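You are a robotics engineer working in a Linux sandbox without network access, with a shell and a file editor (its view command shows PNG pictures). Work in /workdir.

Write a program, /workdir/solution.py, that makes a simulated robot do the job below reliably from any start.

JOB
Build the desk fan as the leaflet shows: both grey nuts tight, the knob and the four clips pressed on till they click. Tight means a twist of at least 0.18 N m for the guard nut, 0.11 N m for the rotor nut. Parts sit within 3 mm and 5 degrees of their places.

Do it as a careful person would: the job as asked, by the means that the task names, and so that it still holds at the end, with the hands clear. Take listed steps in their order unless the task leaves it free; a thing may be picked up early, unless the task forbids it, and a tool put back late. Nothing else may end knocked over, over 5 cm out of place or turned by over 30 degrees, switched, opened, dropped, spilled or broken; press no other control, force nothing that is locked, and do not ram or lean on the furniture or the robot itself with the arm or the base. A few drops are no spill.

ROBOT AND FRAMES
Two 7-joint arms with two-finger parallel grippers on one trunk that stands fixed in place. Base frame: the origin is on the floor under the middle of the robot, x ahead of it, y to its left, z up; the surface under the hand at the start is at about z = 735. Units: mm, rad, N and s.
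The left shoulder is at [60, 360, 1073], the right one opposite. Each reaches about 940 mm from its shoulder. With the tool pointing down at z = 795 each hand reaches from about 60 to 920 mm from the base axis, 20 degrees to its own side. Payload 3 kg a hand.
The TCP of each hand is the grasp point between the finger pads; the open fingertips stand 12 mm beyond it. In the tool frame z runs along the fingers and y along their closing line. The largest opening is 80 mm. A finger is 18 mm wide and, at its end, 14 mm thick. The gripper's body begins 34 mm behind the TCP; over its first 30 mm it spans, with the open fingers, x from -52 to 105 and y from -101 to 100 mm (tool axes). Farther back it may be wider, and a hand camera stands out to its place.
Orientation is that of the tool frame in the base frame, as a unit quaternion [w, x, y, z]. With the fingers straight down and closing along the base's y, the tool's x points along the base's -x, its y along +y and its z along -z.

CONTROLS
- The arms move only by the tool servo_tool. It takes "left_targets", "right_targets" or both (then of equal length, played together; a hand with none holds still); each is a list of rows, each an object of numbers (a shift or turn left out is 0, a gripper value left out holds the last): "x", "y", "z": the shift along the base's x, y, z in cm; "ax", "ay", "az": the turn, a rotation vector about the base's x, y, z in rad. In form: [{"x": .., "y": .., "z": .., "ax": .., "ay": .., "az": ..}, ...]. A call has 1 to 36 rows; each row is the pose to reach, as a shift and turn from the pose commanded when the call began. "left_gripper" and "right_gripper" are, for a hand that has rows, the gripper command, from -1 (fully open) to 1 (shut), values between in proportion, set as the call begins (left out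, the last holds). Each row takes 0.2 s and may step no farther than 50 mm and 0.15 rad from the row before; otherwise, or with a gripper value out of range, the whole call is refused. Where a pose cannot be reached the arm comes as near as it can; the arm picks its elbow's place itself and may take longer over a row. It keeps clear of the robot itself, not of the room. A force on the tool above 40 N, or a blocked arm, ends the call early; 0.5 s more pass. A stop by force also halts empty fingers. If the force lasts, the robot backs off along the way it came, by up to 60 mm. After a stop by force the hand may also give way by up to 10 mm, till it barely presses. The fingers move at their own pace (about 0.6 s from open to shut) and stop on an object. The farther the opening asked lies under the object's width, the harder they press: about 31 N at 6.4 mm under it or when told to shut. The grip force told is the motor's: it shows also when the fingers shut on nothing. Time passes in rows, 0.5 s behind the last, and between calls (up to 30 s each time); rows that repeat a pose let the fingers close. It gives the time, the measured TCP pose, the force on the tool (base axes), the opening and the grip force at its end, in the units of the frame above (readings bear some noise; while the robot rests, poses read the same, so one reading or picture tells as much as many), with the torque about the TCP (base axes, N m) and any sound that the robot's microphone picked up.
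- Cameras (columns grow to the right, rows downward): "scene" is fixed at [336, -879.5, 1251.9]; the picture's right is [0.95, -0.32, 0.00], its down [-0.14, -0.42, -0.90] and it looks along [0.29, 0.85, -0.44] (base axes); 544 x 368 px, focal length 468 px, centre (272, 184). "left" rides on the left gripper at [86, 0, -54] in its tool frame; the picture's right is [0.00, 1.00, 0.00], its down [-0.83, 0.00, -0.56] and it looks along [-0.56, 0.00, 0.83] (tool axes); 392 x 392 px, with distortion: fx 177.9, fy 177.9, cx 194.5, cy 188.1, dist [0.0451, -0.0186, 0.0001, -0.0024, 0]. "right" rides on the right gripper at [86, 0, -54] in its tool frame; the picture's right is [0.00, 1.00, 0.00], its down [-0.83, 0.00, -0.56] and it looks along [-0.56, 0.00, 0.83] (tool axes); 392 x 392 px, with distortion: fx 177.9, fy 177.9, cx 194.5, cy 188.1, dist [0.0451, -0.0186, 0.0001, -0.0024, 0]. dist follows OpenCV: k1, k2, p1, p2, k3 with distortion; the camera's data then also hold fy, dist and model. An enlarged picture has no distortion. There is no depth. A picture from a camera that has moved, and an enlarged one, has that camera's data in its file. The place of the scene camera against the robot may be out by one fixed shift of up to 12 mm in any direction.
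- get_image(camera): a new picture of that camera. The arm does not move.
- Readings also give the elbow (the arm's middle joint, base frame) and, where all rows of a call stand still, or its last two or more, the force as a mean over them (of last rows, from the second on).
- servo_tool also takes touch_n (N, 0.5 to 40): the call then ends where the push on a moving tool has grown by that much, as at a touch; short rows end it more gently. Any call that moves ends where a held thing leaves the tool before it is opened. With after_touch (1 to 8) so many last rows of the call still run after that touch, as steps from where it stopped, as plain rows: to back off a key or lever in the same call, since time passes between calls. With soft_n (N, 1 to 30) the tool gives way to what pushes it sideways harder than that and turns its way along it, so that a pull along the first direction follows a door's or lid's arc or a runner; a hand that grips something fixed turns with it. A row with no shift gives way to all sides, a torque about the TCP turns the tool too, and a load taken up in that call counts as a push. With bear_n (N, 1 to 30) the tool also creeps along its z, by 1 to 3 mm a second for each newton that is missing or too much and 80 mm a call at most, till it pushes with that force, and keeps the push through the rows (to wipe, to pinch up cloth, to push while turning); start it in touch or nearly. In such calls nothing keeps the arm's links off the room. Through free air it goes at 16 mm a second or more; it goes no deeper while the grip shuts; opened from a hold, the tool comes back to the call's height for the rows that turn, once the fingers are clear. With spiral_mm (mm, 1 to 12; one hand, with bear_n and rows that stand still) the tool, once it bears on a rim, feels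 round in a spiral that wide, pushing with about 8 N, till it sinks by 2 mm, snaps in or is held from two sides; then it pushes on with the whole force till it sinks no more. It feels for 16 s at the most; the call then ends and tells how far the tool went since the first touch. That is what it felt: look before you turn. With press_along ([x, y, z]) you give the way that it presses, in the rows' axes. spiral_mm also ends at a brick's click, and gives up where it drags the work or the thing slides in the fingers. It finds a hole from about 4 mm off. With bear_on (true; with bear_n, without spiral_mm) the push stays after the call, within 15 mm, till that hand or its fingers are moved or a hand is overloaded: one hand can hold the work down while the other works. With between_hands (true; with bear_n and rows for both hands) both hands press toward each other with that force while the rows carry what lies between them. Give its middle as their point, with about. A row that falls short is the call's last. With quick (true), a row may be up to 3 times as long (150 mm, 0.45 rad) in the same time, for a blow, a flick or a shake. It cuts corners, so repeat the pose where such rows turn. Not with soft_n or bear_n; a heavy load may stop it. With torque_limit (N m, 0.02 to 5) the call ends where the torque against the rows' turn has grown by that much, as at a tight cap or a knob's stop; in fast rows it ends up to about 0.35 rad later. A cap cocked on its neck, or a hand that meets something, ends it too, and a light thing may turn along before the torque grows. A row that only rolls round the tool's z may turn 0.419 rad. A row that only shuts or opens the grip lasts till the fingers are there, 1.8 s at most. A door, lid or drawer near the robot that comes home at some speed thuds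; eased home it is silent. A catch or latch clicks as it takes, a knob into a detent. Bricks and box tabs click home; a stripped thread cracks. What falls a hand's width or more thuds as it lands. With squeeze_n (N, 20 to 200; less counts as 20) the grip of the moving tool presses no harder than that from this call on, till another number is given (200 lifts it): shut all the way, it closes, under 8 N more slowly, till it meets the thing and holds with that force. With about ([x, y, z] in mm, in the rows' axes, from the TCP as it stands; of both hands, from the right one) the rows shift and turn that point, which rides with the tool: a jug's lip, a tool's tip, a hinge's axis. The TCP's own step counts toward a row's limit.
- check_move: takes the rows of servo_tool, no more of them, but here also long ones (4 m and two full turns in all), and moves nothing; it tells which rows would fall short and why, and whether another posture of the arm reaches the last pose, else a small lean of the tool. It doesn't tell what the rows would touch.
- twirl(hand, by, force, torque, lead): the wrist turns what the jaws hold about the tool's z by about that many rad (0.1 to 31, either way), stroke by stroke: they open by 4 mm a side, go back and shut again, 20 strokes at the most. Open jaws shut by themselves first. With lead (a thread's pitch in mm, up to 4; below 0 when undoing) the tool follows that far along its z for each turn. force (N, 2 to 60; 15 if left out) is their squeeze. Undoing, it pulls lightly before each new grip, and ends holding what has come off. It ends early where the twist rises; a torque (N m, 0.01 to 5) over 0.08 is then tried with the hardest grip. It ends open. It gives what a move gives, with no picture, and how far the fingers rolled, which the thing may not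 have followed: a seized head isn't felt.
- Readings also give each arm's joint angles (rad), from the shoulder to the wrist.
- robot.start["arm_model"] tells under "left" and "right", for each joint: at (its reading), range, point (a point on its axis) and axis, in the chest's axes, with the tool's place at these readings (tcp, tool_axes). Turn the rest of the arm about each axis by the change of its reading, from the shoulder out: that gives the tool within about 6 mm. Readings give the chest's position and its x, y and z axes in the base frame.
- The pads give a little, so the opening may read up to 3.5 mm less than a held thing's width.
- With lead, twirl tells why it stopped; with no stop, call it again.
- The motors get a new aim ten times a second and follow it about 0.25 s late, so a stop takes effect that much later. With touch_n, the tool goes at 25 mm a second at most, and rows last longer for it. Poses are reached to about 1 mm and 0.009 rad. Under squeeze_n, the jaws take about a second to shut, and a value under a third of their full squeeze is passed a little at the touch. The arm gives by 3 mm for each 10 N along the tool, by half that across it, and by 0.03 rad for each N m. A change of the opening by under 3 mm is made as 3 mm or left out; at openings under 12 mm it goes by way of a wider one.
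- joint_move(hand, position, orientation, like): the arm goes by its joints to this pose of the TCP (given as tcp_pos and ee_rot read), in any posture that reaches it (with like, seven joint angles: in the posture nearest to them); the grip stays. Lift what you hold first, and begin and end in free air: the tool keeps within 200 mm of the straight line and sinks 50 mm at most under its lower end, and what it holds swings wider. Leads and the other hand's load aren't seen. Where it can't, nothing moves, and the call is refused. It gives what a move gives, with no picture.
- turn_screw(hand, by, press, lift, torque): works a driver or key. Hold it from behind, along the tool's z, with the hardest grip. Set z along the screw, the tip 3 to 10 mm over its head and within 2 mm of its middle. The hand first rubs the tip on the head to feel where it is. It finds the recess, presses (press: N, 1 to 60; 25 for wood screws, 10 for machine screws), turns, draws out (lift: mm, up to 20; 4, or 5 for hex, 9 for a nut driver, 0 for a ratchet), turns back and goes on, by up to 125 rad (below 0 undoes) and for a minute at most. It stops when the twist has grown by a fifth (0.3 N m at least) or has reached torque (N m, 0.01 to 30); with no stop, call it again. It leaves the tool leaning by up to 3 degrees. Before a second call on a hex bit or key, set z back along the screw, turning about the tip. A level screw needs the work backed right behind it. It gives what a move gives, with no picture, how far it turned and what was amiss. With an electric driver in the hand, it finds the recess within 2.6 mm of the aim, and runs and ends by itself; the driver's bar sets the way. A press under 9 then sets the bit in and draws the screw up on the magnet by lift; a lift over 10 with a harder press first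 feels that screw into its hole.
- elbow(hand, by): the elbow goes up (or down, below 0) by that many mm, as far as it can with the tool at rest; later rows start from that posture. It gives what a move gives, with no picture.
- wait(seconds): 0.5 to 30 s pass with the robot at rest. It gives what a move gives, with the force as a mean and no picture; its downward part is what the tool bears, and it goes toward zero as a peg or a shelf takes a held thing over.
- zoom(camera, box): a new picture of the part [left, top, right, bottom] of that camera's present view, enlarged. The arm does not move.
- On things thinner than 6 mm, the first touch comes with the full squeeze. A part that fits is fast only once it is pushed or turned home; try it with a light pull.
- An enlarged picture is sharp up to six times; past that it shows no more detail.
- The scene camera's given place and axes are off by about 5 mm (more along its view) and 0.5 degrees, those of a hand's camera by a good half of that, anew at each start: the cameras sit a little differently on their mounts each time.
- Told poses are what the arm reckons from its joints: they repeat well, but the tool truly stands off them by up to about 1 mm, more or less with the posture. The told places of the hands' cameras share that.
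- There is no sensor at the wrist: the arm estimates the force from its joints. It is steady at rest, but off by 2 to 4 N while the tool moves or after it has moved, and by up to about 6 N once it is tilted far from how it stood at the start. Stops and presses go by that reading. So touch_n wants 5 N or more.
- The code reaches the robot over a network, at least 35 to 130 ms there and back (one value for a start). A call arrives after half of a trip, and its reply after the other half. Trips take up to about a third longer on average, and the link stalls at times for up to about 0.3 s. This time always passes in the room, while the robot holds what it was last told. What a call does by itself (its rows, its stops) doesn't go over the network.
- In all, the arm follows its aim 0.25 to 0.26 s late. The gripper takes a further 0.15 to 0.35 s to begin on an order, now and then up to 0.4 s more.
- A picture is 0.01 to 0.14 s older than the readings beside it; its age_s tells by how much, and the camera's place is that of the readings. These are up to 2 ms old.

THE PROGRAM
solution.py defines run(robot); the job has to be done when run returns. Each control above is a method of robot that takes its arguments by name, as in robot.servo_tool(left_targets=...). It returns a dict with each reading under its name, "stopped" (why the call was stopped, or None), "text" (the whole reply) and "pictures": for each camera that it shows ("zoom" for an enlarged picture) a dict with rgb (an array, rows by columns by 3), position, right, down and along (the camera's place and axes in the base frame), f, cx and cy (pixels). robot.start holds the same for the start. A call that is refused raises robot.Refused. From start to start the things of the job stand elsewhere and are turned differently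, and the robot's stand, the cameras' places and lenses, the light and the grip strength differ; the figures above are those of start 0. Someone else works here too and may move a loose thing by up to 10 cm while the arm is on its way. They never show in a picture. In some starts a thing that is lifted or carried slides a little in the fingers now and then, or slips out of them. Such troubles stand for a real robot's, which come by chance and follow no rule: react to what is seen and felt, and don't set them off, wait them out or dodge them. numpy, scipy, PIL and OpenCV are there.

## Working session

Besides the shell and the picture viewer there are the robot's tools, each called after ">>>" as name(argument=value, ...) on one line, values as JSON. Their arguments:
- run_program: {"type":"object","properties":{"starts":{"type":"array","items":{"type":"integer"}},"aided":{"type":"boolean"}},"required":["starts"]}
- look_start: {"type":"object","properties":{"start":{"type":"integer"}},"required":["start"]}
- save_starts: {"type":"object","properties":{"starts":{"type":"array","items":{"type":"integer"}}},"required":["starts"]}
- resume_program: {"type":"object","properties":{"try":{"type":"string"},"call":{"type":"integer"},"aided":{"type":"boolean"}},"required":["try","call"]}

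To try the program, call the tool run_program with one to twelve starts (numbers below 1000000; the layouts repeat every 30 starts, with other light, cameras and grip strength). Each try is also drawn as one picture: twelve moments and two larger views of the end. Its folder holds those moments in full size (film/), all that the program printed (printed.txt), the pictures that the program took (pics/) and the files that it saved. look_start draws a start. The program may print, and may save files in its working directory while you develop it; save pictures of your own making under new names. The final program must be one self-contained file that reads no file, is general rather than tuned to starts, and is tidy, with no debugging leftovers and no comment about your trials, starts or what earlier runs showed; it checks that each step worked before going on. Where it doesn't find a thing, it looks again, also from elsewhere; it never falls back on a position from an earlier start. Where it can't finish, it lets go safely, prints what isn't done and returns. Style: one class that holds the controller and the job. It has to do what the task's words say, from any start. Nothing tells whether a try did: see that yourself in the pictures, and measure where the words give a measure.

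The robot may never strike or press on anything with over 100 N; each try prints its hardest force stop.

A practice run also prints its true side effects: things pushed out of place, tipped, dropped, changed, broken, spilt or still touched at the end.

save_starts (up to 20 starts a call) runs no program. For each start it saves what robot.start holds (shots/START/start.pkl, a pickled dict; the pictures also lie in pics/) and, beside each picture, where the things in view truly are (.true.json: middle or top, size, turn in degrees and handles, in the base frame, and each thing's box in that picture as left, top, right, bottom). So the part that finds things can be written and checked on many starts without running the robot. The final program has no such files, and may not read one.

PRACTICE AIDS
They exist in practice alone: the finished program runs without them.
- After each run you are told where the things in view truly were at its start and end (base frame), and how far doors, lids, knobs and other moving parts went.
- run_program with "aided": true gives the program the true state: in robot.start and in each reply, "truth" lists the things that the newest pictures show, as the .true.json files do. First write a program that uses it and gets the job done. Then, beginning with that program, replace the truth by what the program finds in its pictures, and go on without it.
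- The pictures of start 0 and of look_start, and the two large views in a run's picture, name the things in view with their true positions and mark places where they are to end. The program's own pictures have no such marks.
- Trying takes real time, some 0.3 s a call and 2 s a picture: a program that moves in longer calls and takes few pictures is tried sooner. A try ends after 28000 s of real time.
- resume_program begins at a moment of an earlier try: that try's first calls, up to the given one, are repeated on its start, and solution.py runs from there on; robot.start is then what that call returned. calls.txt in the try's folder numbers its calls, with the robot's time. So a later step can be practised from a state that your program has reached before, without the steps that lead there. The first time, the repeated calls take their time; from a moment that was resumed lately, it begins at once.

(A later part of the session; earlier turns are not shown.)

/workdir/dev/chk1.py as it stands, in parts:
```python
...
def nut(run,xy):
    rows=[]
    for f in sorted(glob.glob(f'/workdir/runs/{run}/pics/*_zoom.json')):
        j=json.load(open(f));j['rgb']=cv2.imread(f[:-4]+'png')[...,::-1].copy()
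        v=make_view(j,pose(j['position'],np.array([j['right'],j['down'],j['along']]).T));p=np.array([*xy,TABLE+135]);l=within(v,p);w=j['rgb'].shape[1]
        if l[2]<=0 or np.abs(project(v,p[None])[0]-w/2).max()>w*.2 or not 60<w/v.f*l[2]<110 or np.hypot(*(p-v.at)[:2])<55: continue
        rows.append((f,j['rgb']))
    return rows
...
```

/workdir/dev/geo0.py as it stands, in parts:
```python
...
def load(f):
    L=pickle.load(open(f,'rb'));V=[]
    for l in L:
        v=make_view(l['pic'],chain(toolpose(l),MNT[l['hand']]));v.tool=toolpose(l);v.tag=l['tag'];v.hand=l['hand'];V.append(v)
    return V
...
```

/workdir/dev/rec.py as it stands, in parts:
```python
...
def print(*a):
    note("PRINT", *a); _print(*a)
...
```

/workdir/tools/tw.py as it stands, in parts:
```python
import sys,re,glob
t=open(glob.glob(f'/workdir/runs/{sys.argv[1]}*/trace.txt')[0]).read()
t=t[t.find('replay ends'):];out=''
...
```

View /workdir/v/b.png

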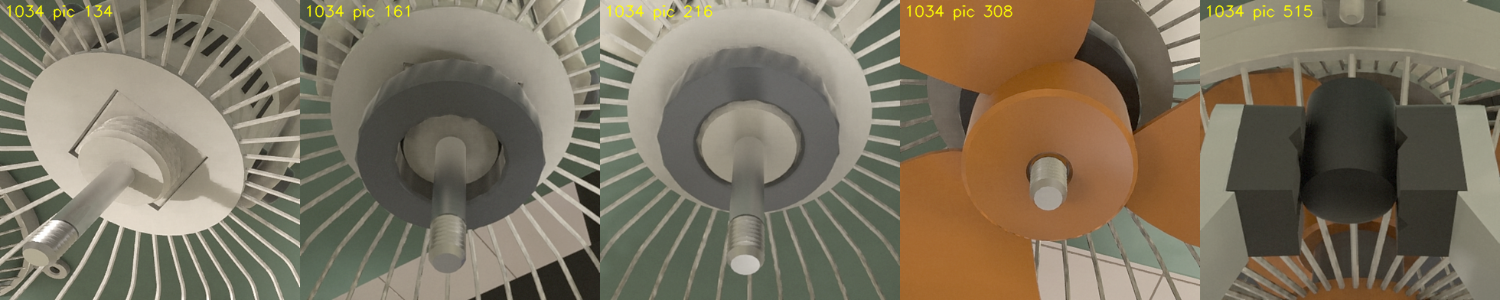

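>>> run_program(starts=[1044,1045,1046,1047,1048,1049,1050,1051,1052,1053,1054,1055])

```text
start 1044: the program ran to its end; ended at 832 s after 508 calls; force stops 0; side effects: none; picture: runs/047_start1044/film.png
truly, at the start (base frame, mm): fan stand middle [667.0, 5.0, 826.0], turned -84.0 degrees; bowl guard middle [574.0, 212.0, 760.0], turned -97.0 degrees; shaft spacer middle [803.0, -88.0, 739.0], turned 32.0 degrees; fan rotor middle [782.0, 284.0, 746.0], turned -159.0 degrees; domed guard middle [573.0, -202.0, 758.0], turned -93.0 degrees; speed knob middle [750.0, 125.0, 743.0], turned -74.0 degrees; guard nut middle [746.0, -127.0, 741.0], turned -90.0 degrees; rotor nut middle [798.0, 65.0, 743.0], turned 100.0 degrees; guard clip middle [540.0, 0.0, 744.0], turned -40.0 degrees; guard clip middle [664.0, -327.0, 744.0], turned -141.0 degrees; guard clip middle [850.0, 75.0, 744.0], turned 50.0 degrees; guard clip middle [789.0, -189.0, 744.0], turned -119.0 degrees; suitcase wheel middle [600.0, -399.0, 741.0], turned -90.0 degrees; suitcase wheel middle [686.0, -399.0, 741.0], turned -90.0 degrees; suitcase wheel middle [600.0, -485.0, 741.0], turned -90.0 degrees; suitcase wheel middle [686.0, -485.0, 741.0], turned -90.0 degrees
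truly, at the end (base frame, mm): fan stand middle [419.0, -79.0, 826.0], turned 105.0 degrees; bowl guard middle [394.0, -85.0, 885.0], turned 104.0 degrees; shaft spacer middle [394.0, -86.0, 880.0], turned 7.0 degrees; fan rotor middle [391.0, -83.0, 896.0], turned -171.0 degrees; domed guard middle [393.0, -85.0, 917.0], turned -76.0 degrees; speed knob middle [470.0, -66.0, 763.0], turned 98.0 degrees; guard nut middle [394.0, -85.0, 870.0], turned -135.0 degrees; rotor nut middle [394.0, -85.0, 916.0], turned 90.0 degrees; guard clip middle [343.0, -170.0, 908.0], turned -161.0 degrees; guard clip middle [479.0, -136.0, 908.0], turned -36.0 degrees; guard clip middle [309.0, -35.0, 908.0], turned 76.0 degrees; folded teal t-shirt middle [558.0, 570.0, 766.0], turned -89.0 degrees; folded grey t-shirt middle [550.0, 562.0, 745.0], turned -91.0 degrees; castor rail middle [558.0, -675.0, 756.0], turned -90.0 degrees; suitcase wheel middle [600.0, -485.0, 741.0], turned -90.0 degrees; suitcase wheel middle [686.0, -485.0, 741.0], turned -90.0 degrees
The fan is built.

start 1045: the program ran to its end; ended at 1049 s after 647 calls; force stops 0; side effects: none; picture: runs/047_start1045/film.png
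truly, at the start (base frame, mm): fan stand middle [714.0, -23.0, 826.0], turned -89.0 degrees; bowl guard middle [689.0, 222.0, 760.0], turned 67.0 degrees; shaft spacer middle [655.0, -263.0, 739.0], turned -64.0 degrees; fan rotor middle [939.0, 249.0, 746.0], turned 78.0 degrees; domed guard middle [481.0, -205.0, 758.0], turned -158.0 degrees; speed knob middle [519.0, -23.0, 743.0], turned 64.0 degrees; guard nut middle [800.0, -132.0, 741.0], turned -104.0 degrees; rotor nut middle [786.0, -214.0, 743.0], turned -171.0 degrees; guard clip middle [727.0, -276.0, 744.0], turned 6.0 degrees; guard clip middle [741.0, -217.0, 744.0], turned -38.0 degrees; guard clip middle [797.0, 62.0, 744.0], turned 85.0 degrees; guard clip middle [731.0, 76.0, 744.0], turned -19.0 degrees; suitcase wheel middle [600.0, -399.0, 741.0], turned -90.0 degrees; suitcase wheel middle [686.0, -399.0, 741.0], turned -90.0 degrees; suitcase wheel middle [600.0, -485.0, 741.0], turned -90.0 degrees; folded teal t-shirt middle [558.0, 570.0, 766.0], turned -89.0 degrees
truly, at the end (base frame, mm): fan stand middle [410.0, 51.0, 826.0], turned 37.0 degrees; bowl guard middle [396.0, 71.0, 885.0], turned 37.0 degrees; fan rotor middle [399.0, 73.0, 896.0], turned 68.0 degrees; domed guard middle [395.0, 71.0, 917.0], turned -143.0 degrees; speed knob middle [442.0, 9.0, 763.0], turned -36.0 degrees; guard nut middle [395.0, 71.0, 870.0], turned -119.0 degrees; rotor nut middle [395.0, 71.0, 916.0], turned -179.0 degrees; guard clip middle [298.0, 85.0, 908.0], turned -58.0 degrees; guard clip middle [494.0, 57.0, 908.0], turned 55.0 degrees; guard clip middle [382.0, -27.0, 908.0], turned 156.0 degrees; guard clip middle [410.0, 169.0, 908.0], turned 18.0 degrees; folded teal t-shirt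 middle [558.0, 570.0, 766.0], turned -89.0 degrees; folded grey t-shirt middle [550.0, 562.0, 745.0], turned -91.0 degrees; castor rail middle [558.0, -675.0, 756.0], turned -90.0 degrees; suitcase wheel middle [600.0, -485.0, 741.0], turned -90.0 degrees; brush tray middle [357.0, 565.0, 744.0], turned -90.0 degrees
Setback at 714 s: the dome sits badly in the fingers.
Setback at 775 s: the dome sits badly in the fingers.
The fan is built.

start 1046: the program ran to its end; ended at 1087 s after 703 calls; force stops 0; side effects: none; picture: runs/047_start1046/film.png
truly, at the start (base frame, mm): fan stand middle [621.0, 7.0, 826.0], turned -56.0 degrees; bowl guard middle [483.0, 256.0, 760.0], turned -156.0 degrees; shaft spacer middle [777.0, 64.0, 739.0], turned -144.0 degrees; fan rotor middle [701.0, 212.0, 746.0], turned -103.0 degrees; domed guard middle [589.0, -241.0, 758.0], turned 176.0 degrees; speed knob middle [769.0, -146.0, 743.0], turned -158.0 degrees; guard nut middle [766.0, 4.0, 741.0], turned -91.0 degrees; rotor nut middle [767.0, -351.0, 743.0], turned 62.0 degrees; guard clip middle [796.0, -66.0, 744.0], turned -79.0 degrees; guard clip middle [741.0, -271.0, 744.0], turned -10.0 degrees; guard clip middle [791.0, -250.0, 744.0], turned -112.0 degrees; guard clip middle [788.0, -304.0, 744.0], turned -163.0 degrees; suitcase wheel middle [636.0, -399.0, 741.0], turned -90.0 degrees; suitcase wheel middle [550.0, -399.0, 741.0], turned -90.0 degrees; castor leg middle [744.0, -409.0, 741.0], turned -94.0 degrees; suitcase wheel middle [636.0, -485.0, 741.0], turned -90.0 degrees
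truly, at the end (base frame, mm): fan stand middle [434.0, -15.0, 826.0], turned 30.0 degrees; bowl guard middle [421.0, 7.0, 885.0], turned -150.0 degrees; shaft spacer middle [421.0, 7.0, 880.0], turned -148.0 degrees; fan rotor middle [418.0, 5.0, 896.0], turned -103.0 degrees; domed guard middle [421.0, 6.0, 917.0], turned -150.0 degrees; speed knob middle [460.0, -61.0, 763.0], turned -16.0 degrees; guard nut middle [421.0, 7.0, 870.0], turned -118.0 degrees; rotor nut middle [421.0, 7.0, 916.0], turned 56.0 degrees; guard clip middle [395.0, -88.0, 908.0], turned -16.0 degrees; guard clip middle [517.0, -19.0, 908.0], turned 65.0 degrees; guard clip middle [326.0, 33.0, 908.0], turned -126.0 degrees; guard clip middle [448.0, 103.0, 908.0], turned 116.0 degrees; folded teal t-shirt middle [508.0, 570.0, 766.0], turned -89.0 degrees; folded grey t-shirt middle [500.0, 562.0, 745.0], turned -91.0 degrees; castor rail middle [508.0, -675.0, 756.0], turned -90.0 degrees; suitcase wheel middle [550.0, -485.0, 741.0], turned -90.0 degrees
Setback at 177 s: the bowl slipped out of the fingers.
Setback at 287 s: the bowl sits badly in the fingers.
Setback at 343 s: the bowl isn't where it was.
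The fan is built.

start 1047: the program ran to its end; ended at 920 s after 635 calls; force stops 0; side effects: fan spacer on the floor; picture: runs/047_start1047/film.png
truly, at the start (base frame, mm): fan stand middle [604.0, -5.0, 826.0], turned -85.0 degrees; bowl guard middle [567.0, 225.0, 760.0], turned -87.0 degrees; shaft spacer middle [715.0, 95.0, 739.0], turned 83.0 degrees; fan rotor middle [863.0, 284.0, 746.0], turned 174.0 degrees; domed guard middle [536.0, -222.0, 758.0], turned -79.0 degrees; speed knob middle [752.0, 22.0, 743.0], turned -160.0 degrees; guard nut middle [713.0, -165.0, 741.0], turned 60.0 degrees; rotor nut middle [739.0, -43.0, 743.0], turned -81.0 degrees; guard clip middle [553.0, 91.0, 744.0], turned 170.0 degrees; guard clip middle [684.0, -273.0, 744.0], turned 170.0 degrees; guard clip middle [786.0, -353.0, 744.0], turned 40.0 degrees; guard clip middle [760.0, -241.0, 744.0], turned -21.0 degrees; suitcase wheel middle [636.0, -399.0, 741.0], turned -90.0 degrees; suitcase wheel middle [550.0, -399.0, 741.0], turned -90.0 degrees; castor leg middle [744.0, -409.0, 741.0], turned -94.0 degrees; suitcase wheel middle [636.0, -485.0, 741.0], turned -90.0 degrees
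truly, at the end (base frame, mm): fan stand middle [387.0, -23.0, 826.0], turned 122.0 degrees; bowl guard middle [366.0, -36.0, 885.0], turned -59.0 degrees; shaft spacer middle [899.0, 1135.0, 9.0], turned 22.0 degrees; fan rotor middle [863.0, 284.0, 746.0], turned 174.0 degrees; domed guard middle [536.0, -222.0, 758.0], turned -79.0 degrees; speed knob middle [432.0, 4.0, 763.0], turned 75.0 degrees; guard nut middle [366.0, -36.0, 870.0], turned 36.0 degrees; rotor nut middle [739.0, -43.0, 743.0], turned -81.0 degrees; guard clip middle [553.0, 91.0, 744.0], turned 170.0 degrees; guard clip middle [684.0, -273.0, 744.0], turned 170.0 degrees; guard clip middle [786.0, -353.0, 744.0], turned 40.0 degrees; guard clip middle [760.0, -241.0, 744.0], turned -21.0 degrees; folded teal t-shirt middle [508.0, 570.0, 766.0], turned -89.0 degrees; castor rail middle [508.0, -675.0, 756.0], turned -90.0 degrees; folded grey t-shirt middle [500.0, 562.0, 745.0], turned -91.0 degrees; suitcase wheel middle [550.0, -485.0, 741.0], turned -90.0 degrees
Setback at 344 s: the spacer slipped out of the fingers.
Setback at 399 s: the spacer slipped out of the fingers.
Setback at 483 s: the spacer isn't to be seen.
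Setback at 568 s: the spacer isn't to be seen.
Setback at 651 s: the spacer isn't to be seen.
Setback at 738 s: the spacer isn't to be seen.
Setback at 824 s: the spacer isn't to be seen.
Setback at 912 s: the spacer isn't to be seen.
Not fitted: spacer, rotor, rotor nut, dome, clip, clip, clip, clip.

start 1048: the program ran to its end; ended at 850 s after 551 calls; force stops 0; side effects: none; picture: runs/047_start1048/film.png
truly, at the start (base frame, mm): fan stand middle [630.0, -55.0, 826.0], turned -90.0 degrees; bowl guard middle [457.0, 141.0, 760.0], turned -89.0 degrees; shaft spacer middle [744.0, -120.0, 739.0], turned -157.0 degrees; fan rotor middle [819.0, 201.0, 746.0], turned -173.0 degrees; domed guard middle [467.0, -263.0, 758.0], turned -29.0 degrees; speed knob middle [715.0, -220.0, 743.0], turned 166.0 degrees; guard nut middle [713.0, -326.0, 741.0], turned 123.0 degrees; rotor nut middle [771.0, -57.0, 743.0], turned 14.0 degrees; guard clip middle [742.0, -394.0, 744.0], turned -101.0 degrees; guard clip middle [634.0, -151.0, 744.0], turned 72.0 degrees; guard clip middle [716.0, 54.0, 744.0], turned -31.0 degrees; guard clip middle [726.0, -265.0, 744.0], turned 128.0 degrees; suitcase wheel middle [636.0, -449.0, 741.0], turned -90.0 degrees; suitcase wheel middle [550.0, -449.0, 741.0], turned -90.0 degrees; castor leg middle [744.0, -459.0, 741.0], turned -94.0 degrees; suitcase wheel middle [636.0, -535.0, 741.0], turned -90.0 degrees
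truly, at the end (base frame, mm): fan stand middle [422.0, -59.0, 826.0], turned 37.0 degrees; bowl guard middle [407.0, -40.0, 885.0], turned -53.0 degrees; shaft spacer middle [407.0, -39.0, 880.0], turned -151.0 degrees; fan rotor middle [403.0, -37.0, 896.0], turned -172.0 degrees; domed guard middle [407.0, -39.0, 917.0], turned 37.0 degrees; speed knob middle [454.0, -102.0, 763.0], turned 169.0 degrees; guard nut middle [407.0, -39.0, 870.0], turned 103.0 degrees; rotor nut middle [407.0, -39.0, 916.0], turned 6.0 degrees; guard clip middle [309.0, -26.0, 908.0], turned -175.0 degrees; guard clip middle [393.0, -138.0, 908.0], turned 115.0 degrees; guard clip middle [421.0, 58.0, 908.0], turned 6.0 degrees; guard clip middle [505.0, -54.0, 908.0], turned -116.0 degrees; folded teal t-shirt middle [508.0, 520.0, 766.0], turned -89.0 degrees; folded grey t-shirt middle [500.0, 512.0, 745.0], turned -91.0 degrees; suitcase wheel middle [550.0, -535.0, 741.0], turned -90.0 degrees; castor rail middle [508.0, -725.0, 756.0], turned -90.0 degrees
Setback at 129 s: the bowl sits badly in the fingers.
The fan is built.

start 1049: the program ran to its end; ended at 860 s after 534 calls; force stops 1, the hardest at 40 N; side effects: none; picture: runs/047_start1049/film.png
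truly, at the start (base frame, mm): fan stand middle [598.0, 12.0, 826.0], turned -91.0 degrees; bowl guard middle [559.0, 221.0, 760.0], turned 69.0 degrees; shaft spacer middle [769.0, -246.0, 739.0], turned 178.0 degrees; fan rotor middle [778.0, 226.0, 746.0], turned -70.0 degrees; domed guard middle [570.0, -198.0, 758.0], turned -29.0 degrees; speed knob middle [716.0, 54.0, 743.0], turned 44.0 degrees; guard nut middle [745.0, -106.0, 741.0], turned 176.0 degrees; rotor nut middle [791.0, 25.0, 743.0], turned 24.0 degrees; guard clip middle [853.0, -321.0, 744.0], turned 123.0 degrees; guard clip middle [706.0, -18.0, 744.0], turned 97.0 degrees; guard clip middle [806.0, -324.0, 744.0], turned -95.0 degrees; guard clip middle [793.0, -183.0, 744.0], turned 167.0 degrees; suitcase wheel middle [636.0, -399.0, 741.0], turned -90.0 degrees; desk fan leaflet middle [934.0, -65.0, 868.0], turned -90.0 degrees; suitcase wheel middle [550.0, -399.0, 741.0], turned -90.0 degrees; castor leg middle [744.0, -409.0, 741.0], turned -94.0 degrees
truly, at the end (base frame, mm): fan stand middle [418.0, -20.0, 826.0], turned -20.0 degrees; bowl guard middle [428.0, 4.0, 885.0], turned 70.0 degrees; shaft spacer middle [427.0, 4.0, 880.0], turned -175.0 degrees; fan rotor middle [424.0, 1.0, 896.0], turned -87.0 degrees; domed guard middle [427.0, 4.0, 917.0], turned -20.0 degrees; speed knob middle [400.0, -70.0, 763.0], turned -147.0 degrees; guard nut middle [427.0, 4.0, 870.0], turned 132.0 degrees; rotor nut middle [427.0, 4.0, 916.0], turned -86.0 degrees; guard clip middle [338.0, -38.0, 908.0], turned 103.0 degrees; guard clip middle [469.0, -86.0, 908.0], turned 71.0 degrees; guard clip middle [517.0, 45.0, 908.0], turned -55.0 degrees; guard clip middle [386.0,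 93.0, 908.0], turned -78.0 degrees; folded teal t-shirt middle [508.0, 570.0, 766.0], turned -89.0 degrees; castor rail middle [508.0, -675.0, 756.0], turned -90.0 degrees; folded grey t-shirt middle [500.0, 562.0, 745.0], turned -91.0 degrees; suitcase wheel middle [550.0, -485.0, 741.0], turned -90.0 degrees
Setback at 428 s: stopped in row 4 (left hand): the force on the tool passed its limit at 40 N (the readings are from after the stop); the commanded pose is now the measured one.
The fan is built.

start 1050: the program ran to its end; ended at 1138 s after 744 calls; force stops 0; side effects: none; picture: runs/047_start1050/film.png
truly, at the start (base frame, mm): fan stand middle [539.0, -105.0, 826.0], turned -73.0 degrees; bowl guard middle [483.0, 82.0, 760.0], turned 89.0 degrees; shaft spacer middle [699.0, -83.0, 739.0], turned -29.0 degrees; fan rotor middle [729.0, 125.0, 746.0], turned -78.0 degrees; domed guard middle [505.0, -319.0, 758.0], turned 63.0 degrees; speed knob middle [764.0, -32.0, 743.0], turned 39.0 degrees; guard nut middle [688.0, -374.0, 741.0], turned 177.0 degrees; rotor nut middle [752.0, -335.0, 743.0], turned 126.0 degrees; guard clip middle [784.0, -221.0, 744.0], turned -161.0 degrees; guard clip middle [760.0, -106.0, 744.0], turned -167.0 degrees; guard clip middle [659.0, -147.0, 744.0], turned 16.0 degrees; guard clip middle [721.0, -448.0, 744.0], turned -110.0 degrees; suitcase wheel middle [550.0, -499.0, 741.0], turned -90.0 degrees; suitcase wheel middle [636.0, -499.0, 741.0], turned -90.0 degrees; suitcase wheel middle [550.0, -585.0, 741.0], turned -90.0 degrees; suitcase wheel middle [636.0, -585.0, 741.0], turned -90.0 degrees
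truly, at the end (base frame, mm): fan stand middle [381.0, -87.0, 826.0], turned 38.0 degrees; bowl guard middle [366.0, -68.0, 885.0], turned 128.0 degrees; shaft spacer middle [365.0, -67.0, 880.0], turned -37.0 degrees; fan rotor middle [363.0, -71.0, 896.0], turned -81.0 degrees; domed guard middle [365.0, -68.0, 917.0], turned 128.0 degrees; speed knob middle [413.0, -129.0, 763.0], turned 155.0 degrees; guard nut middle [366.0, -67.0, 870.0], turned 169.0 degrees; rotor nut middle [366.0, -67.0, 916.0], turned 117.0 degrees; guard clip middle [353.0, -166.0, 908.0], turned 135.0 degrees; guard clip middle [268.0, -55.0, 908.0], turned 50.0 degrees; guard clip middle [464.0, -81.0, 908.0], turned -174.0 degrees; guard clip middle [379.0, 30.0, 908.0], turned -59.0 degrees; folded teal t-shirt middle [508.0, 470.0, 766.0], turned -89.0 degrees; suitcase wheel middle [550.0, -585.0, 741.0], turned -90.0 degrees; suitcase wheel middle [550.0, -499.0, 741.0], turned -90.0 degrees; folded grey t-shirt middle [500.0, 462.0, 745.0], turned -91.0 degrees
Setback at 128 s: the bowl sits badly in the fingers.
Setback at 203 s: the bowl sits badly in the fingers.
Setback at 293 s: the bowl isn't on the fan.
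Setback at 436 s: the bowl lay amiss on the fan.
The fan is built.

start 1051: the program ran to its end; ended at 1081 s after 772 calls; force stops 3, the hardest at 64 N; side effects: fan spinner is still touched; picture: runs/047_start1051/film.png
truly, at the start (base frame, mm): fan stand middle [605.0, -2.0, 826.0], turned -178.0 degrees; bowl guard middle [576.0, 218.0, 760.0], turned 34.0 degrees; shaft spacer middle [727.0, 157.0, 739.0], turned 163.0 degrees; fan rotor middle [828.0, 241.0, 746.0], turned 177.0 degrees; domed guard middle [569.0, -242.0, 758.0], turned -105.0 degrees; speed knob middle [746.0, -9.0, 743.0], turned 75.0 degrees; guard nut middle [736.0, -78.0, 741.0], turned 91.0 degrees; rotor nut middle [704.0, -226.0, 743.0], turned -5.0 degrees; guard clip middle [488.0, 0.0, 744.0], turned -179.0 degrees; guard clip middle [797.0, -72.0, 744.0], turned -111.0 degrees; guard clip middle [700.0, -291.0, 744.0], turned 63.0 degrees; guard clip middle [789.0, -323.0, 744.0], turned 110.0 degrees; suitcase wheel middle [636.0, -399.0, 741.0], turned -90.0 degrees; suitcase wheel middle [550.0, -399.0, 741.0], turned -90.0 degrees; castor leg middle [744.0, -409.0, 741.0], turned -94.0 degrees; suitcase wheel middle [636.0, -485.0, 741.0], turned -90.0 degrees
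truly, at the end (base frame, mm): fan stand middle [541.0, 39.0, 834.0], turned -25.0 degrees; bowl guard middle [555.0, 68.0, 889.0], turned 155.0 degrees; shaft spacer middle [554.0, 69.0, 885.0], turned 83.0 degrees; fan rotor middle [553.0, 74.0, 900.0], turned 170.0 degrees; domed guard middle [569.0, -242.0, 758.0], turned -105.0 degrees; speed knob middle [515.0, -17.0, 779.0], turned 118.0 degrees; guard nut middle [554.0, 67.0, 874.0], turned 11.0 degrees; rotor nut middle [499.0, -581.0, 1035.0], turned -135.0 degrees; guard clip middle [495.0, -12.0, 744.0], turned -153.0 degrees; guard clip middle [797.0, -72.0, 744.0], turned -111.0 degrees; guard clip middle [700.0, -291.0, 744.0], turned 63.0 degrees; guard clip middle [789.0, -323.0, 744.0], turned 110.0 degrees; folded teal t-shirt middle [508.0, 570.0, 766.0], turned -89.0 degrees; folded grey t-shirt middle [500.0, 562.0, 745.0], turned -91.0 degrees; castor rail middle [508.0, -675.0, 756.0], turned -90.0 degrees; suitcase wheel middle [550.0, -485.0, 741.0], turned -90.0 degrees
Setback at 134 s: the bowl sits badly in the fingers.
Setback at 202 s: the bowl sits badly in the fingers.
Setback at 588 s: the stand isn't where it was.
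Setback at 592 s: stopped in row 9 (right hand): the force on the tool passed its limit at 64 N (the readings are from after the stop); the commanded pose is now the measured one.
Setback at 595 s: stopped in row 5 (right hand): the force on the tool passed its limit at 63 N (the readings are from after the stop); the commanded pose is now the measured one.
Setback at 687 s: the stand isn't where it was.
Setback at 780 s: the stand isn't where it was.
Setback at 976 s: the rotor nut doesn't go on.
Setback at 980 s: stopped in row 9 (right hand): the force on the tool passed its limit at 45 N (the readings are from after the stop); the commanded pose is now the measured one.
Setback at 1072 s: the rotor isn't where it was.
Not fitted: rotor, rotor nut, dome, clip, clip, clip, clip.

start 1052: the program ran to its end; ended at 818 s after 516 calls; force stops 0; side effects: none; picture: runs/047_start1052/film.png
truly, at the start (base frame, mm): fan stand middle [625.0, -45.0, 826.0], turned -93.0 degrees; bowl guard middle [477.0, 155.0, 760.0], turned -3.0 degrees; shaft spacer middle [749.0, 28.0, 739.0], turned -102.0 degrees; fan rotor middle [812.0, 209.0, 746.0], turned -101.0 degrees; domed guard middle [527.0, -255.0, 758.0], turned -18.0 degrees; speed knob middle [776.0, -264.0, 743.0], turned -94.0 degrees; guard nut middle [754.0, -166.0, 741.0], turned -70.0 degrees; rotor nut middle [653.0, 70.0, 743.0], turned 73.0 degrees; guard clip middle [730.0, -240.0, 744.0], turned -142.0 degrees; guard clip middle [742.0, -21.0, 744.0], turned 98.0 degrees; guard clip middle [725.0, -318.0, 744.0], turned 74.0 degrees; guard clip middle [881.0, -374.0, 744.0], turned -52.0 degrees; suitcase wheel middle [636.0, -449.0, 741.0], turned -90.0 degrees;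 suitcase wheel middle [550.0, -449.0, 741.0], turned -90.0 degrees; castor leg middle [744.0, -459.0, 741.0], turned -94.0 degrees; folded teal t-shirt middle [508.0, 520.0, 766.0], turned -89.0 degrees
truly, at the end (base frame, mm): fan stand middle [420.0, -43.0, 826.0], turned 22.0 degrees; bowl guard middle [410.0, -20.0, 885.0], turned 22.0 degrees; shaft spacer middle [410.0, -20.0, 880.0], turned -115.0 degrees; fan rotor middle [409.0, -16.0, 896.0], turned 151.0 degrees; domed guard middle [410.0, -20.0, 917.0], turned 22.0 degrees; speed knob middle [439.0, -92.0, 763.0], turned 19.0 degrees; guard nut middle [410.0, -20.0, 870.0], turned -83.0 degrees; rotor nut middle [410.0, -20.0, 916.0], turned 60.0 degrees; guard clip middle [449.0, 71.0, 908.0], turned -142.0 degrees; guard clip middle [319.0, 19.0, 908.0], turned 109.0 degrees; guard clip middle [501.0, -59.0, 908.0], turned -175.0 degrees; guard clip middle [370.0, -111.0, 908.0], turned 20.0 degrees; folded teal t-shirt middle [508.0, 520.0, 766.0], turned -89.0 degrees; folded grey t-shirt middle [500.0, 512.0, 745.0], turned -91.0 degrees; suitcase wheel middle [550.0, -535.0, 741.0], turned -90.0 degrees; castor rail middle [508.0, -725.0, 756.0], turned -90.0 degrees
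The fan is built.

start 1053: the program ran to its end; ended at 862 s after 509 calls; force stops 0; side effects: none; picture: runs/047_start1053/film.png
truly, at the start (base frame, mm): fan stand middle [575.0, 24.0, 826.0], turned 2.0 degrees; bowl guard middle [590.0, 310.0, 760.0], turned 120.0 degrees; shaft spacer middle [724.0, 136.0, 739.0], turned 78.0 degrees; fan rotor middle [846.0, 310.0, 746.0], turned 144.0 degrees; domed guard middle [487.0, -185.0, 758.0], turned 159.0 degrees; speed knob middle [608.0, 151.0, 743.0], turned -159.0 degrees; guard nut middle [756.0, -61.0, 741.0], turned 97.0 degrees; rotor nut middle [849.0, -280.0, 743.0], turned 38.0 degrees; guard clip middle [676.0, -41.0, 744.0], turned 114.0 degrees; guard clip middle [652.0, -261.0, 744.0], turned 16.0 degrees; guard clip middle [698.0, -148.0, 744.0], turned 146.0 degrees; guard clip middle [746.0, -193.0, 744.0], turned 30.0 degrees; suitcase wheel middle [550.0, -349.0, 741.0], turned -90.0 degrees; suitcase wheel middle [636.0, -349.0, 741.0], turned -90.0 degrees; suitcase wheel middle [550.0, -435.0, 741.0], turned -90.0 degrees; suitcase wheel middle [636.0, -435.0, 741.0], turned -90.0 degrees
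truly, at the end (base frame, mm): fan stand middle [438.0, 14.0, 826.0], turned 129.0 degrees; bowl guard middle [419.0, -2.0, 885.0], turned 128.0 degrees; shaft spacer middle [419.0, -2.0, 880.0], turned 70.0 degrees; fan rotor middle [419.0, 2.0, 896.0], turned 126.0 degrees; domed guard middle [418.0, -2.0, 917.0], turned 128.0 degrees; speed knob middle [480.0, 47.0, 763.0], turned -98.0 degrees; guard nut middle [419.0, -2.0, 870.0], turned 78.0 degrees; rotor nut middle [419.0, -2.0, 916.0], turned 32.0 degrees; guard clip middle [517.0, -14.0, 908.0], turned 147.0 degrees; guard clip middle [320.0, 9.0, 908.0], turned 9.0 degrees; guard clip middle [430.0, 96.0, 908.0], turned 162.0 degrees; guard clip middle [407.0, -100.0, 908.0], turned -10.0 degrees; folded teal t-shirt middle [508.0, 620.0, 766.0], turned -89.0 degrees; castor rail middle [508.0, -625.0, 756.0], turned -90.0 degrees; folded grey t-shirt middle [500.0, 612.0, 745.0], turned -91.0 degrees; suitcase wheel middle [550.0, -435.0, 741.0], turned -90.0 degrees
Setback at 131 s: the bowl isn't where it was.
The fan is built.

start 1054: the program ran to its end; ended at 855 s after 519 calls; force stops 0; side effects: none; picture: runs/047_start1054/film.png
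truly, at the start (base frame, mm): fan stand middle [590.0, -73.0, 826.0], turned -98.0 degrees; bowl guard middle [618.0, 162.0, 760.0], turned -76.0 degrees; shaft spacer middle [785.0, 36.0, 739.0], turned 110.0 degrees; fan rotor middle [874.0, 218.0, 746.0], turned 45.0 degrees; domed guard middle [507.0, -276.0, 758.0], turned 152.0 degrees; speed knob middle [720.0, -5.0, 743.0], turned -129.0 degrees; guard nut middle [673.0, -287.0, 741.0], turned -68.0 degrees; rotor nut middle [735.0, -140.0, 743.0], turned -139.0 degrees; guard clip middle [807.0, -297.0, 744.0], turned -23.0 degrees; guard clip middle [745.0, -261.0, 744.0], turned 94.0 degrees; guard clip middle [658.0, -208.0, 744.0], turned -152.0 degrees; guard clip middle [783.0, -73.0, 744.0], turned -129.0 degrees; suitcase wheel middle [550.0, -449.0, 741.0], turned -90.0 degrees; suitcase wheel middle [636.0, -449.0, 741.0], turned -90.0 degrees; suitcase wheel middle [550.0, -535.0, 741.0], turned -90.0 degrees; suitcase wheel middle [636.0, -535.0, 741.0], turned -90.0 degrees
truly, at the end (base frame, mm): fan stand middle [433.0, -20.0, 826.0], turned 35.0 degrees; bowl guard middle [419.0, 0.0, 885.0], turned -55.0 degrees; shaft spacer middle [419.0, 0.0, 880.0], turned 111.0 degrees; fan rotor middle [423.0, 0.0, 896.0], turned 44.0 degrees; domed guard middle [419.0, 0.0, 917.0], turned 125.0 degrees; speed knob middle [463.0, -64.0, 763.0], turned -50.0 degrees; guard nut middle [418.0, 0.0, 870.0], turned -89.0 degrees; rotor nut middle [418.0, 0.0, 916.0], turned -140.0 degrees; guard clip middle [401.0, -98.0, 908.0], turned 36.0 degrees; guard clip middle [437.0, 97.0, 908.0], turned 84.0 degrees; guard clip middle [516.0, -18.0, 908.0], turned 5.0 degrees; guard clip middle [321.0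, 17.0, 908.0], turned -106.0 degrees; folded teal t-shirt middle [508.0, 520.0, 766.0], turned -89.0 degrees; folded grey t-shirt middle [500.0, 512.0, 745.0], turned -91.0 degrees; suitcase wheel middle [550.0, -535.0, 741.0], turned -90.0 degrees; castor rail middle [508.0, -725.0, 756.0], turned -90.0 degrees
The fan is built.

start 1055: the program ran to its end; ended at 848 s after 529 calls; force stops 0; side effects: none; picture: runs/047_start1055/film.png
truly, at the start (base frame, mm): fan stand middle [607.0, -37.0, 826.0], turned -92.0 degrees; bowl guard middle [499.0, 173.0, 760.0], turned 40.0 degrees; shaft spacer middle [734.0, 39.0, 739.0], turned 40.0 degrees; fan rotor middle [792.0, 310.0, 746.0], turned -26.0 degrees; domed guard middle [568.0, -236.0, 758.0], turned -176.0 degrees; speed knob middle [772.0, -112.0, 743.0], turned -147.0 degrees; guard nut middle [740.0, 138.0, 741.0], turned 62.0 degrees; rotor nut middle [795.0, -350.0, 743.0], turned 40.0 degrees; guard clip middle [795.0, -222.0, 744.0], turned -166.0 degrees; guard clip middle [731.0, -204.0, 744.0], turned 27.0 degrees; guard clip middle [653.0, 62.0, 744.0], turned 11.0 degrees; guard clip middle [706.0, -305.0, 744.0], turned -119.0 degrees; desk fan leaflet middle [934.0, -65.0, 868.0], turned -90.0 degrees; suitcase wheel middle [636.0, -399.0, 741.0], turned -90.0 degrees; folded teal t-shirt middle [508.0, 570.0, 766.0], turned -89.0 degrees; suitcase wheel middle [550.0, -399.0, 741.0], turned -90.0 degrees
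truly, at the end (base frame, mm): fan stand middle [430.0, -17.0, 826.0], turned 17.0 degrees; bowl guard middle [423.0, 7.0, 885.0], turned 16.0 degrees; shaft spacer middle [423.0, 7.0, 880.0], turned 77.0 degrees; fan rotor middle [423.0, 3.0, 896.0], turned -38.0 degrees; domed guard middle [422.0, 7.0, 917.0], turned -164.0 degrees; speed knob middle [445.0, -67.0, 763.0], turned -52.0 degrees; guard nut middle [423.0, 7.0, 870.0], turned 28.0 degrees; rotor nut middle [423.0, 7.0, 916.0], turned 31.0 degrees; guard clip middle [375.0, -80.0, 908.0], turned -106.0 degrees; guard clip middle [471.0, 93.0, 908.0], turned -3.0 degrees; guard clip middle [337.0, 55.0, 908.0], turned -18.0 degrees; guard clip middle [510.0, -41.0, 908.0], turned 32.0 degrees; folded teal t-shirt middle [508.0, 570.0, 766.0], turned -89.0 degrees; folded grey t-shirt middle [500.0, 562.0, 745.0], turned -91.0 degrees; castor rail middle [508.0, -675.0, 756.0], turned -90.0 degrees; suitcase wheel middle [550.0, -485.0, 741.0], turned -90.0 degrees
Setback at 349 s: the spacer has slid in the fingers.
The fan is built.
```

View /workdir/runs/047_start1051/film.png

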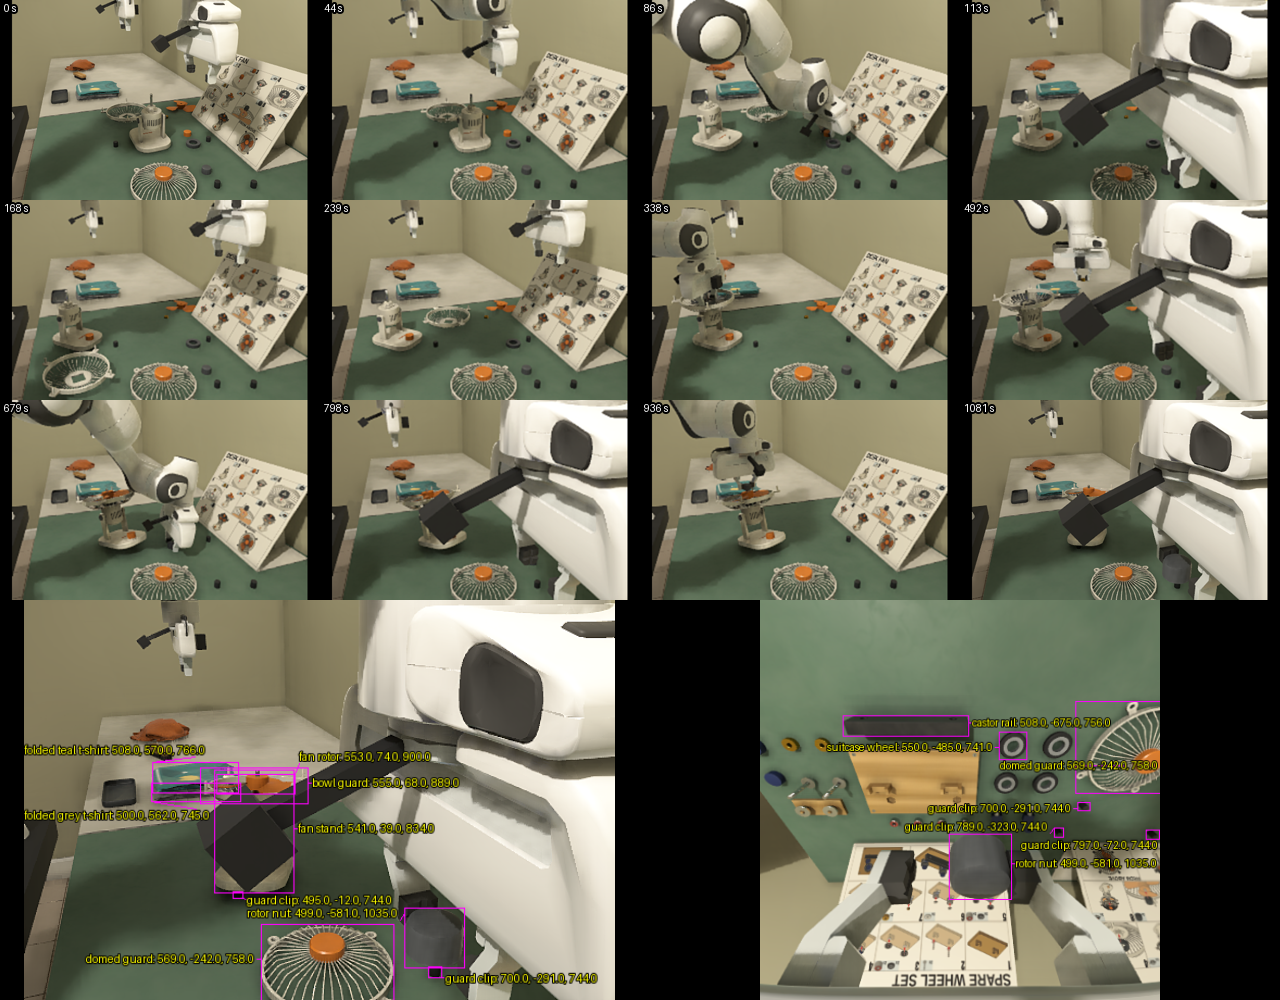

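```bash
cd /workdir && awk '$2>555 && $2<600' runs/047_start1051/calls.txt | tr '\n' ';'; echo; cat > tools/pics.py <<'E'
"""list the zoom pictures of a clean run with their call numbers, times and camera places: pics.py RUN t0 t1 [montage indexes]"""
import sys,json,glob,numpy as np,cv2
d=glob.glob(f'/workdir/runs/{sys.argv[1]}')[0];t0,t1=map(float,sys.argv[2:4])
calls=[l.split() for l in open(d+'/calls.txt') if l.strip() and l.split()[0].isdigit()]
z=[c for c in calls if c[3]=='zoom'];fs=sorted(glob.glob(d+'/pics/*_zoom.json'),key=lambda f:int(f.split('/')[-1].split('_')[0]))
ims=[];want=sys.argv[4].split(',') if len(sys.argv)>4 else []
for c,f in zip(z,fs):
    n=f.split('/')[-1].split('_')[0]
    if want:
        if n in want:
            im=cv2.imread(f[:-4]+'png');im=(255*(cv2.resize(im,(320,320))/255.)**.7).astype(np.uint8);cv2.putText(im,f'pic {n} t={c[1]}',(4,16),0,.5,(0,255,255),1,cv2.LINE_AA);ims.append(im)
    elif t0<=float(c[1])<=t1:
        j=json.load(open(f));print('call',c[0],'t',c[1],'pic',n,np.round(j['position']).astype(int).tolist(),'f',round(j['f']))
if ims:
    ims+=[np.zeros_like(ims[0])]*(-len(ims)%4);cv2.imwrite('/workdir/v/b.png',np.vstack([np.hstack(ims[i:i+4]) for i in range(0,len(ims),4)]))
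E
python tools/pics.py 047_start1051 520 600
```

```text
360 555.2 s servo_tool;361 555.3 s zoom;362 558.3 s servo_tool;363 558.3 s zoom;364 558.4 s zoom;365 560.4 s servo_tool;366 560.4 s zoom;367 561.8 s servo_tool;368 562.7 s servo_tool;369 564.2 s servo_tool;370 565.5 s servo_tool;371 565.5 s zoom;372 566.5 s servo_tool;373 567.4 s servo_tool;374 569.1 s servo_tool;375 570.5 s servo_tool;376 570.6 s zoom;377 571.5 s servo_tool;378 572.5 s servo_tool;379 574.0 s servo_tool;380 575.2 s servo_tool;381 575.2 s zoom;382 576.4 s servo_tool;383 577.3 s servo_tool;384 579.0 s servo_tool;385 580.1 s servo_tool;386 580.2 s zoom;387 581.1 s servo_tool;388 582.1 s servo_tool;389 584.1 s servo_tool;390 585.2 s servo_tool;391 585.3 s zoom;392 586.2 s servo_tool;393 588.2 s servo_tool;394 588.2 s zoom;395 588.3 s zoom;396 589.7 s servo_tool;397 592.1 s servo_tool;398 593.5 s servo_tool;399 595.2 s servo_tool;400 596.5 s servo_tool;401 599.5 s servo_tool;
call 338 t 520.4 pic 379 [673, 160, 1002] f 575
call 340 t 523.6 pic 381 [352, 101, 1035] f 839
call 341 t 523.6 pic 382 [352, 101, 1035] f 509
call 343 t 525.7 pic 384 [410, 148, 1028] f 575
call 349 t 533.1 pic 390 [410, 147, 1050] f 944
call 352 t 543.7 pic 393 [726, -235, 865] f 610
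call 354 t 545.5 pic 395 [783, -260, 843] f 778
call 357 t 550.3 pic 399 [784, -259, 804] f 534
call 359 t 551.5 pic 401 [784, -259, 828] f 534
call 361 t 555.3 pic 403 [583, -72, 989] f 534
call 363 t 558.3 pic 405 [353, 101, 1035] f 682
call 364 t 558.4 pic 406 [353, 101, 1035] f 438
call 366 t 560.4 pic 408 [437, 75, 1002] f 534
call 371 t 565.5 pic 413 [436, 75, 991] f 534
call 376 t 570.6 pic 418 [434, 76, 992] f 534
call 381 t 575.2 pic 423 [437, 75, 994] f 534
call 386 t 580.2 pic 429 [436, 73, 987] f 534
call 391 t 585.3 pic 434 [435, 78, 990] f 534
call 394 t 588.2 pic 437 [353, 101, 1035] f 683
call 395 t 588.3 pic 438 [353, 101, 1035] f 438
```

```bash
cd /workdir && python tools/pics.py 047_start1051 0 0 390,399,405,406,408,413,418,423,429,434,437,438
```

```text
(no output)
```

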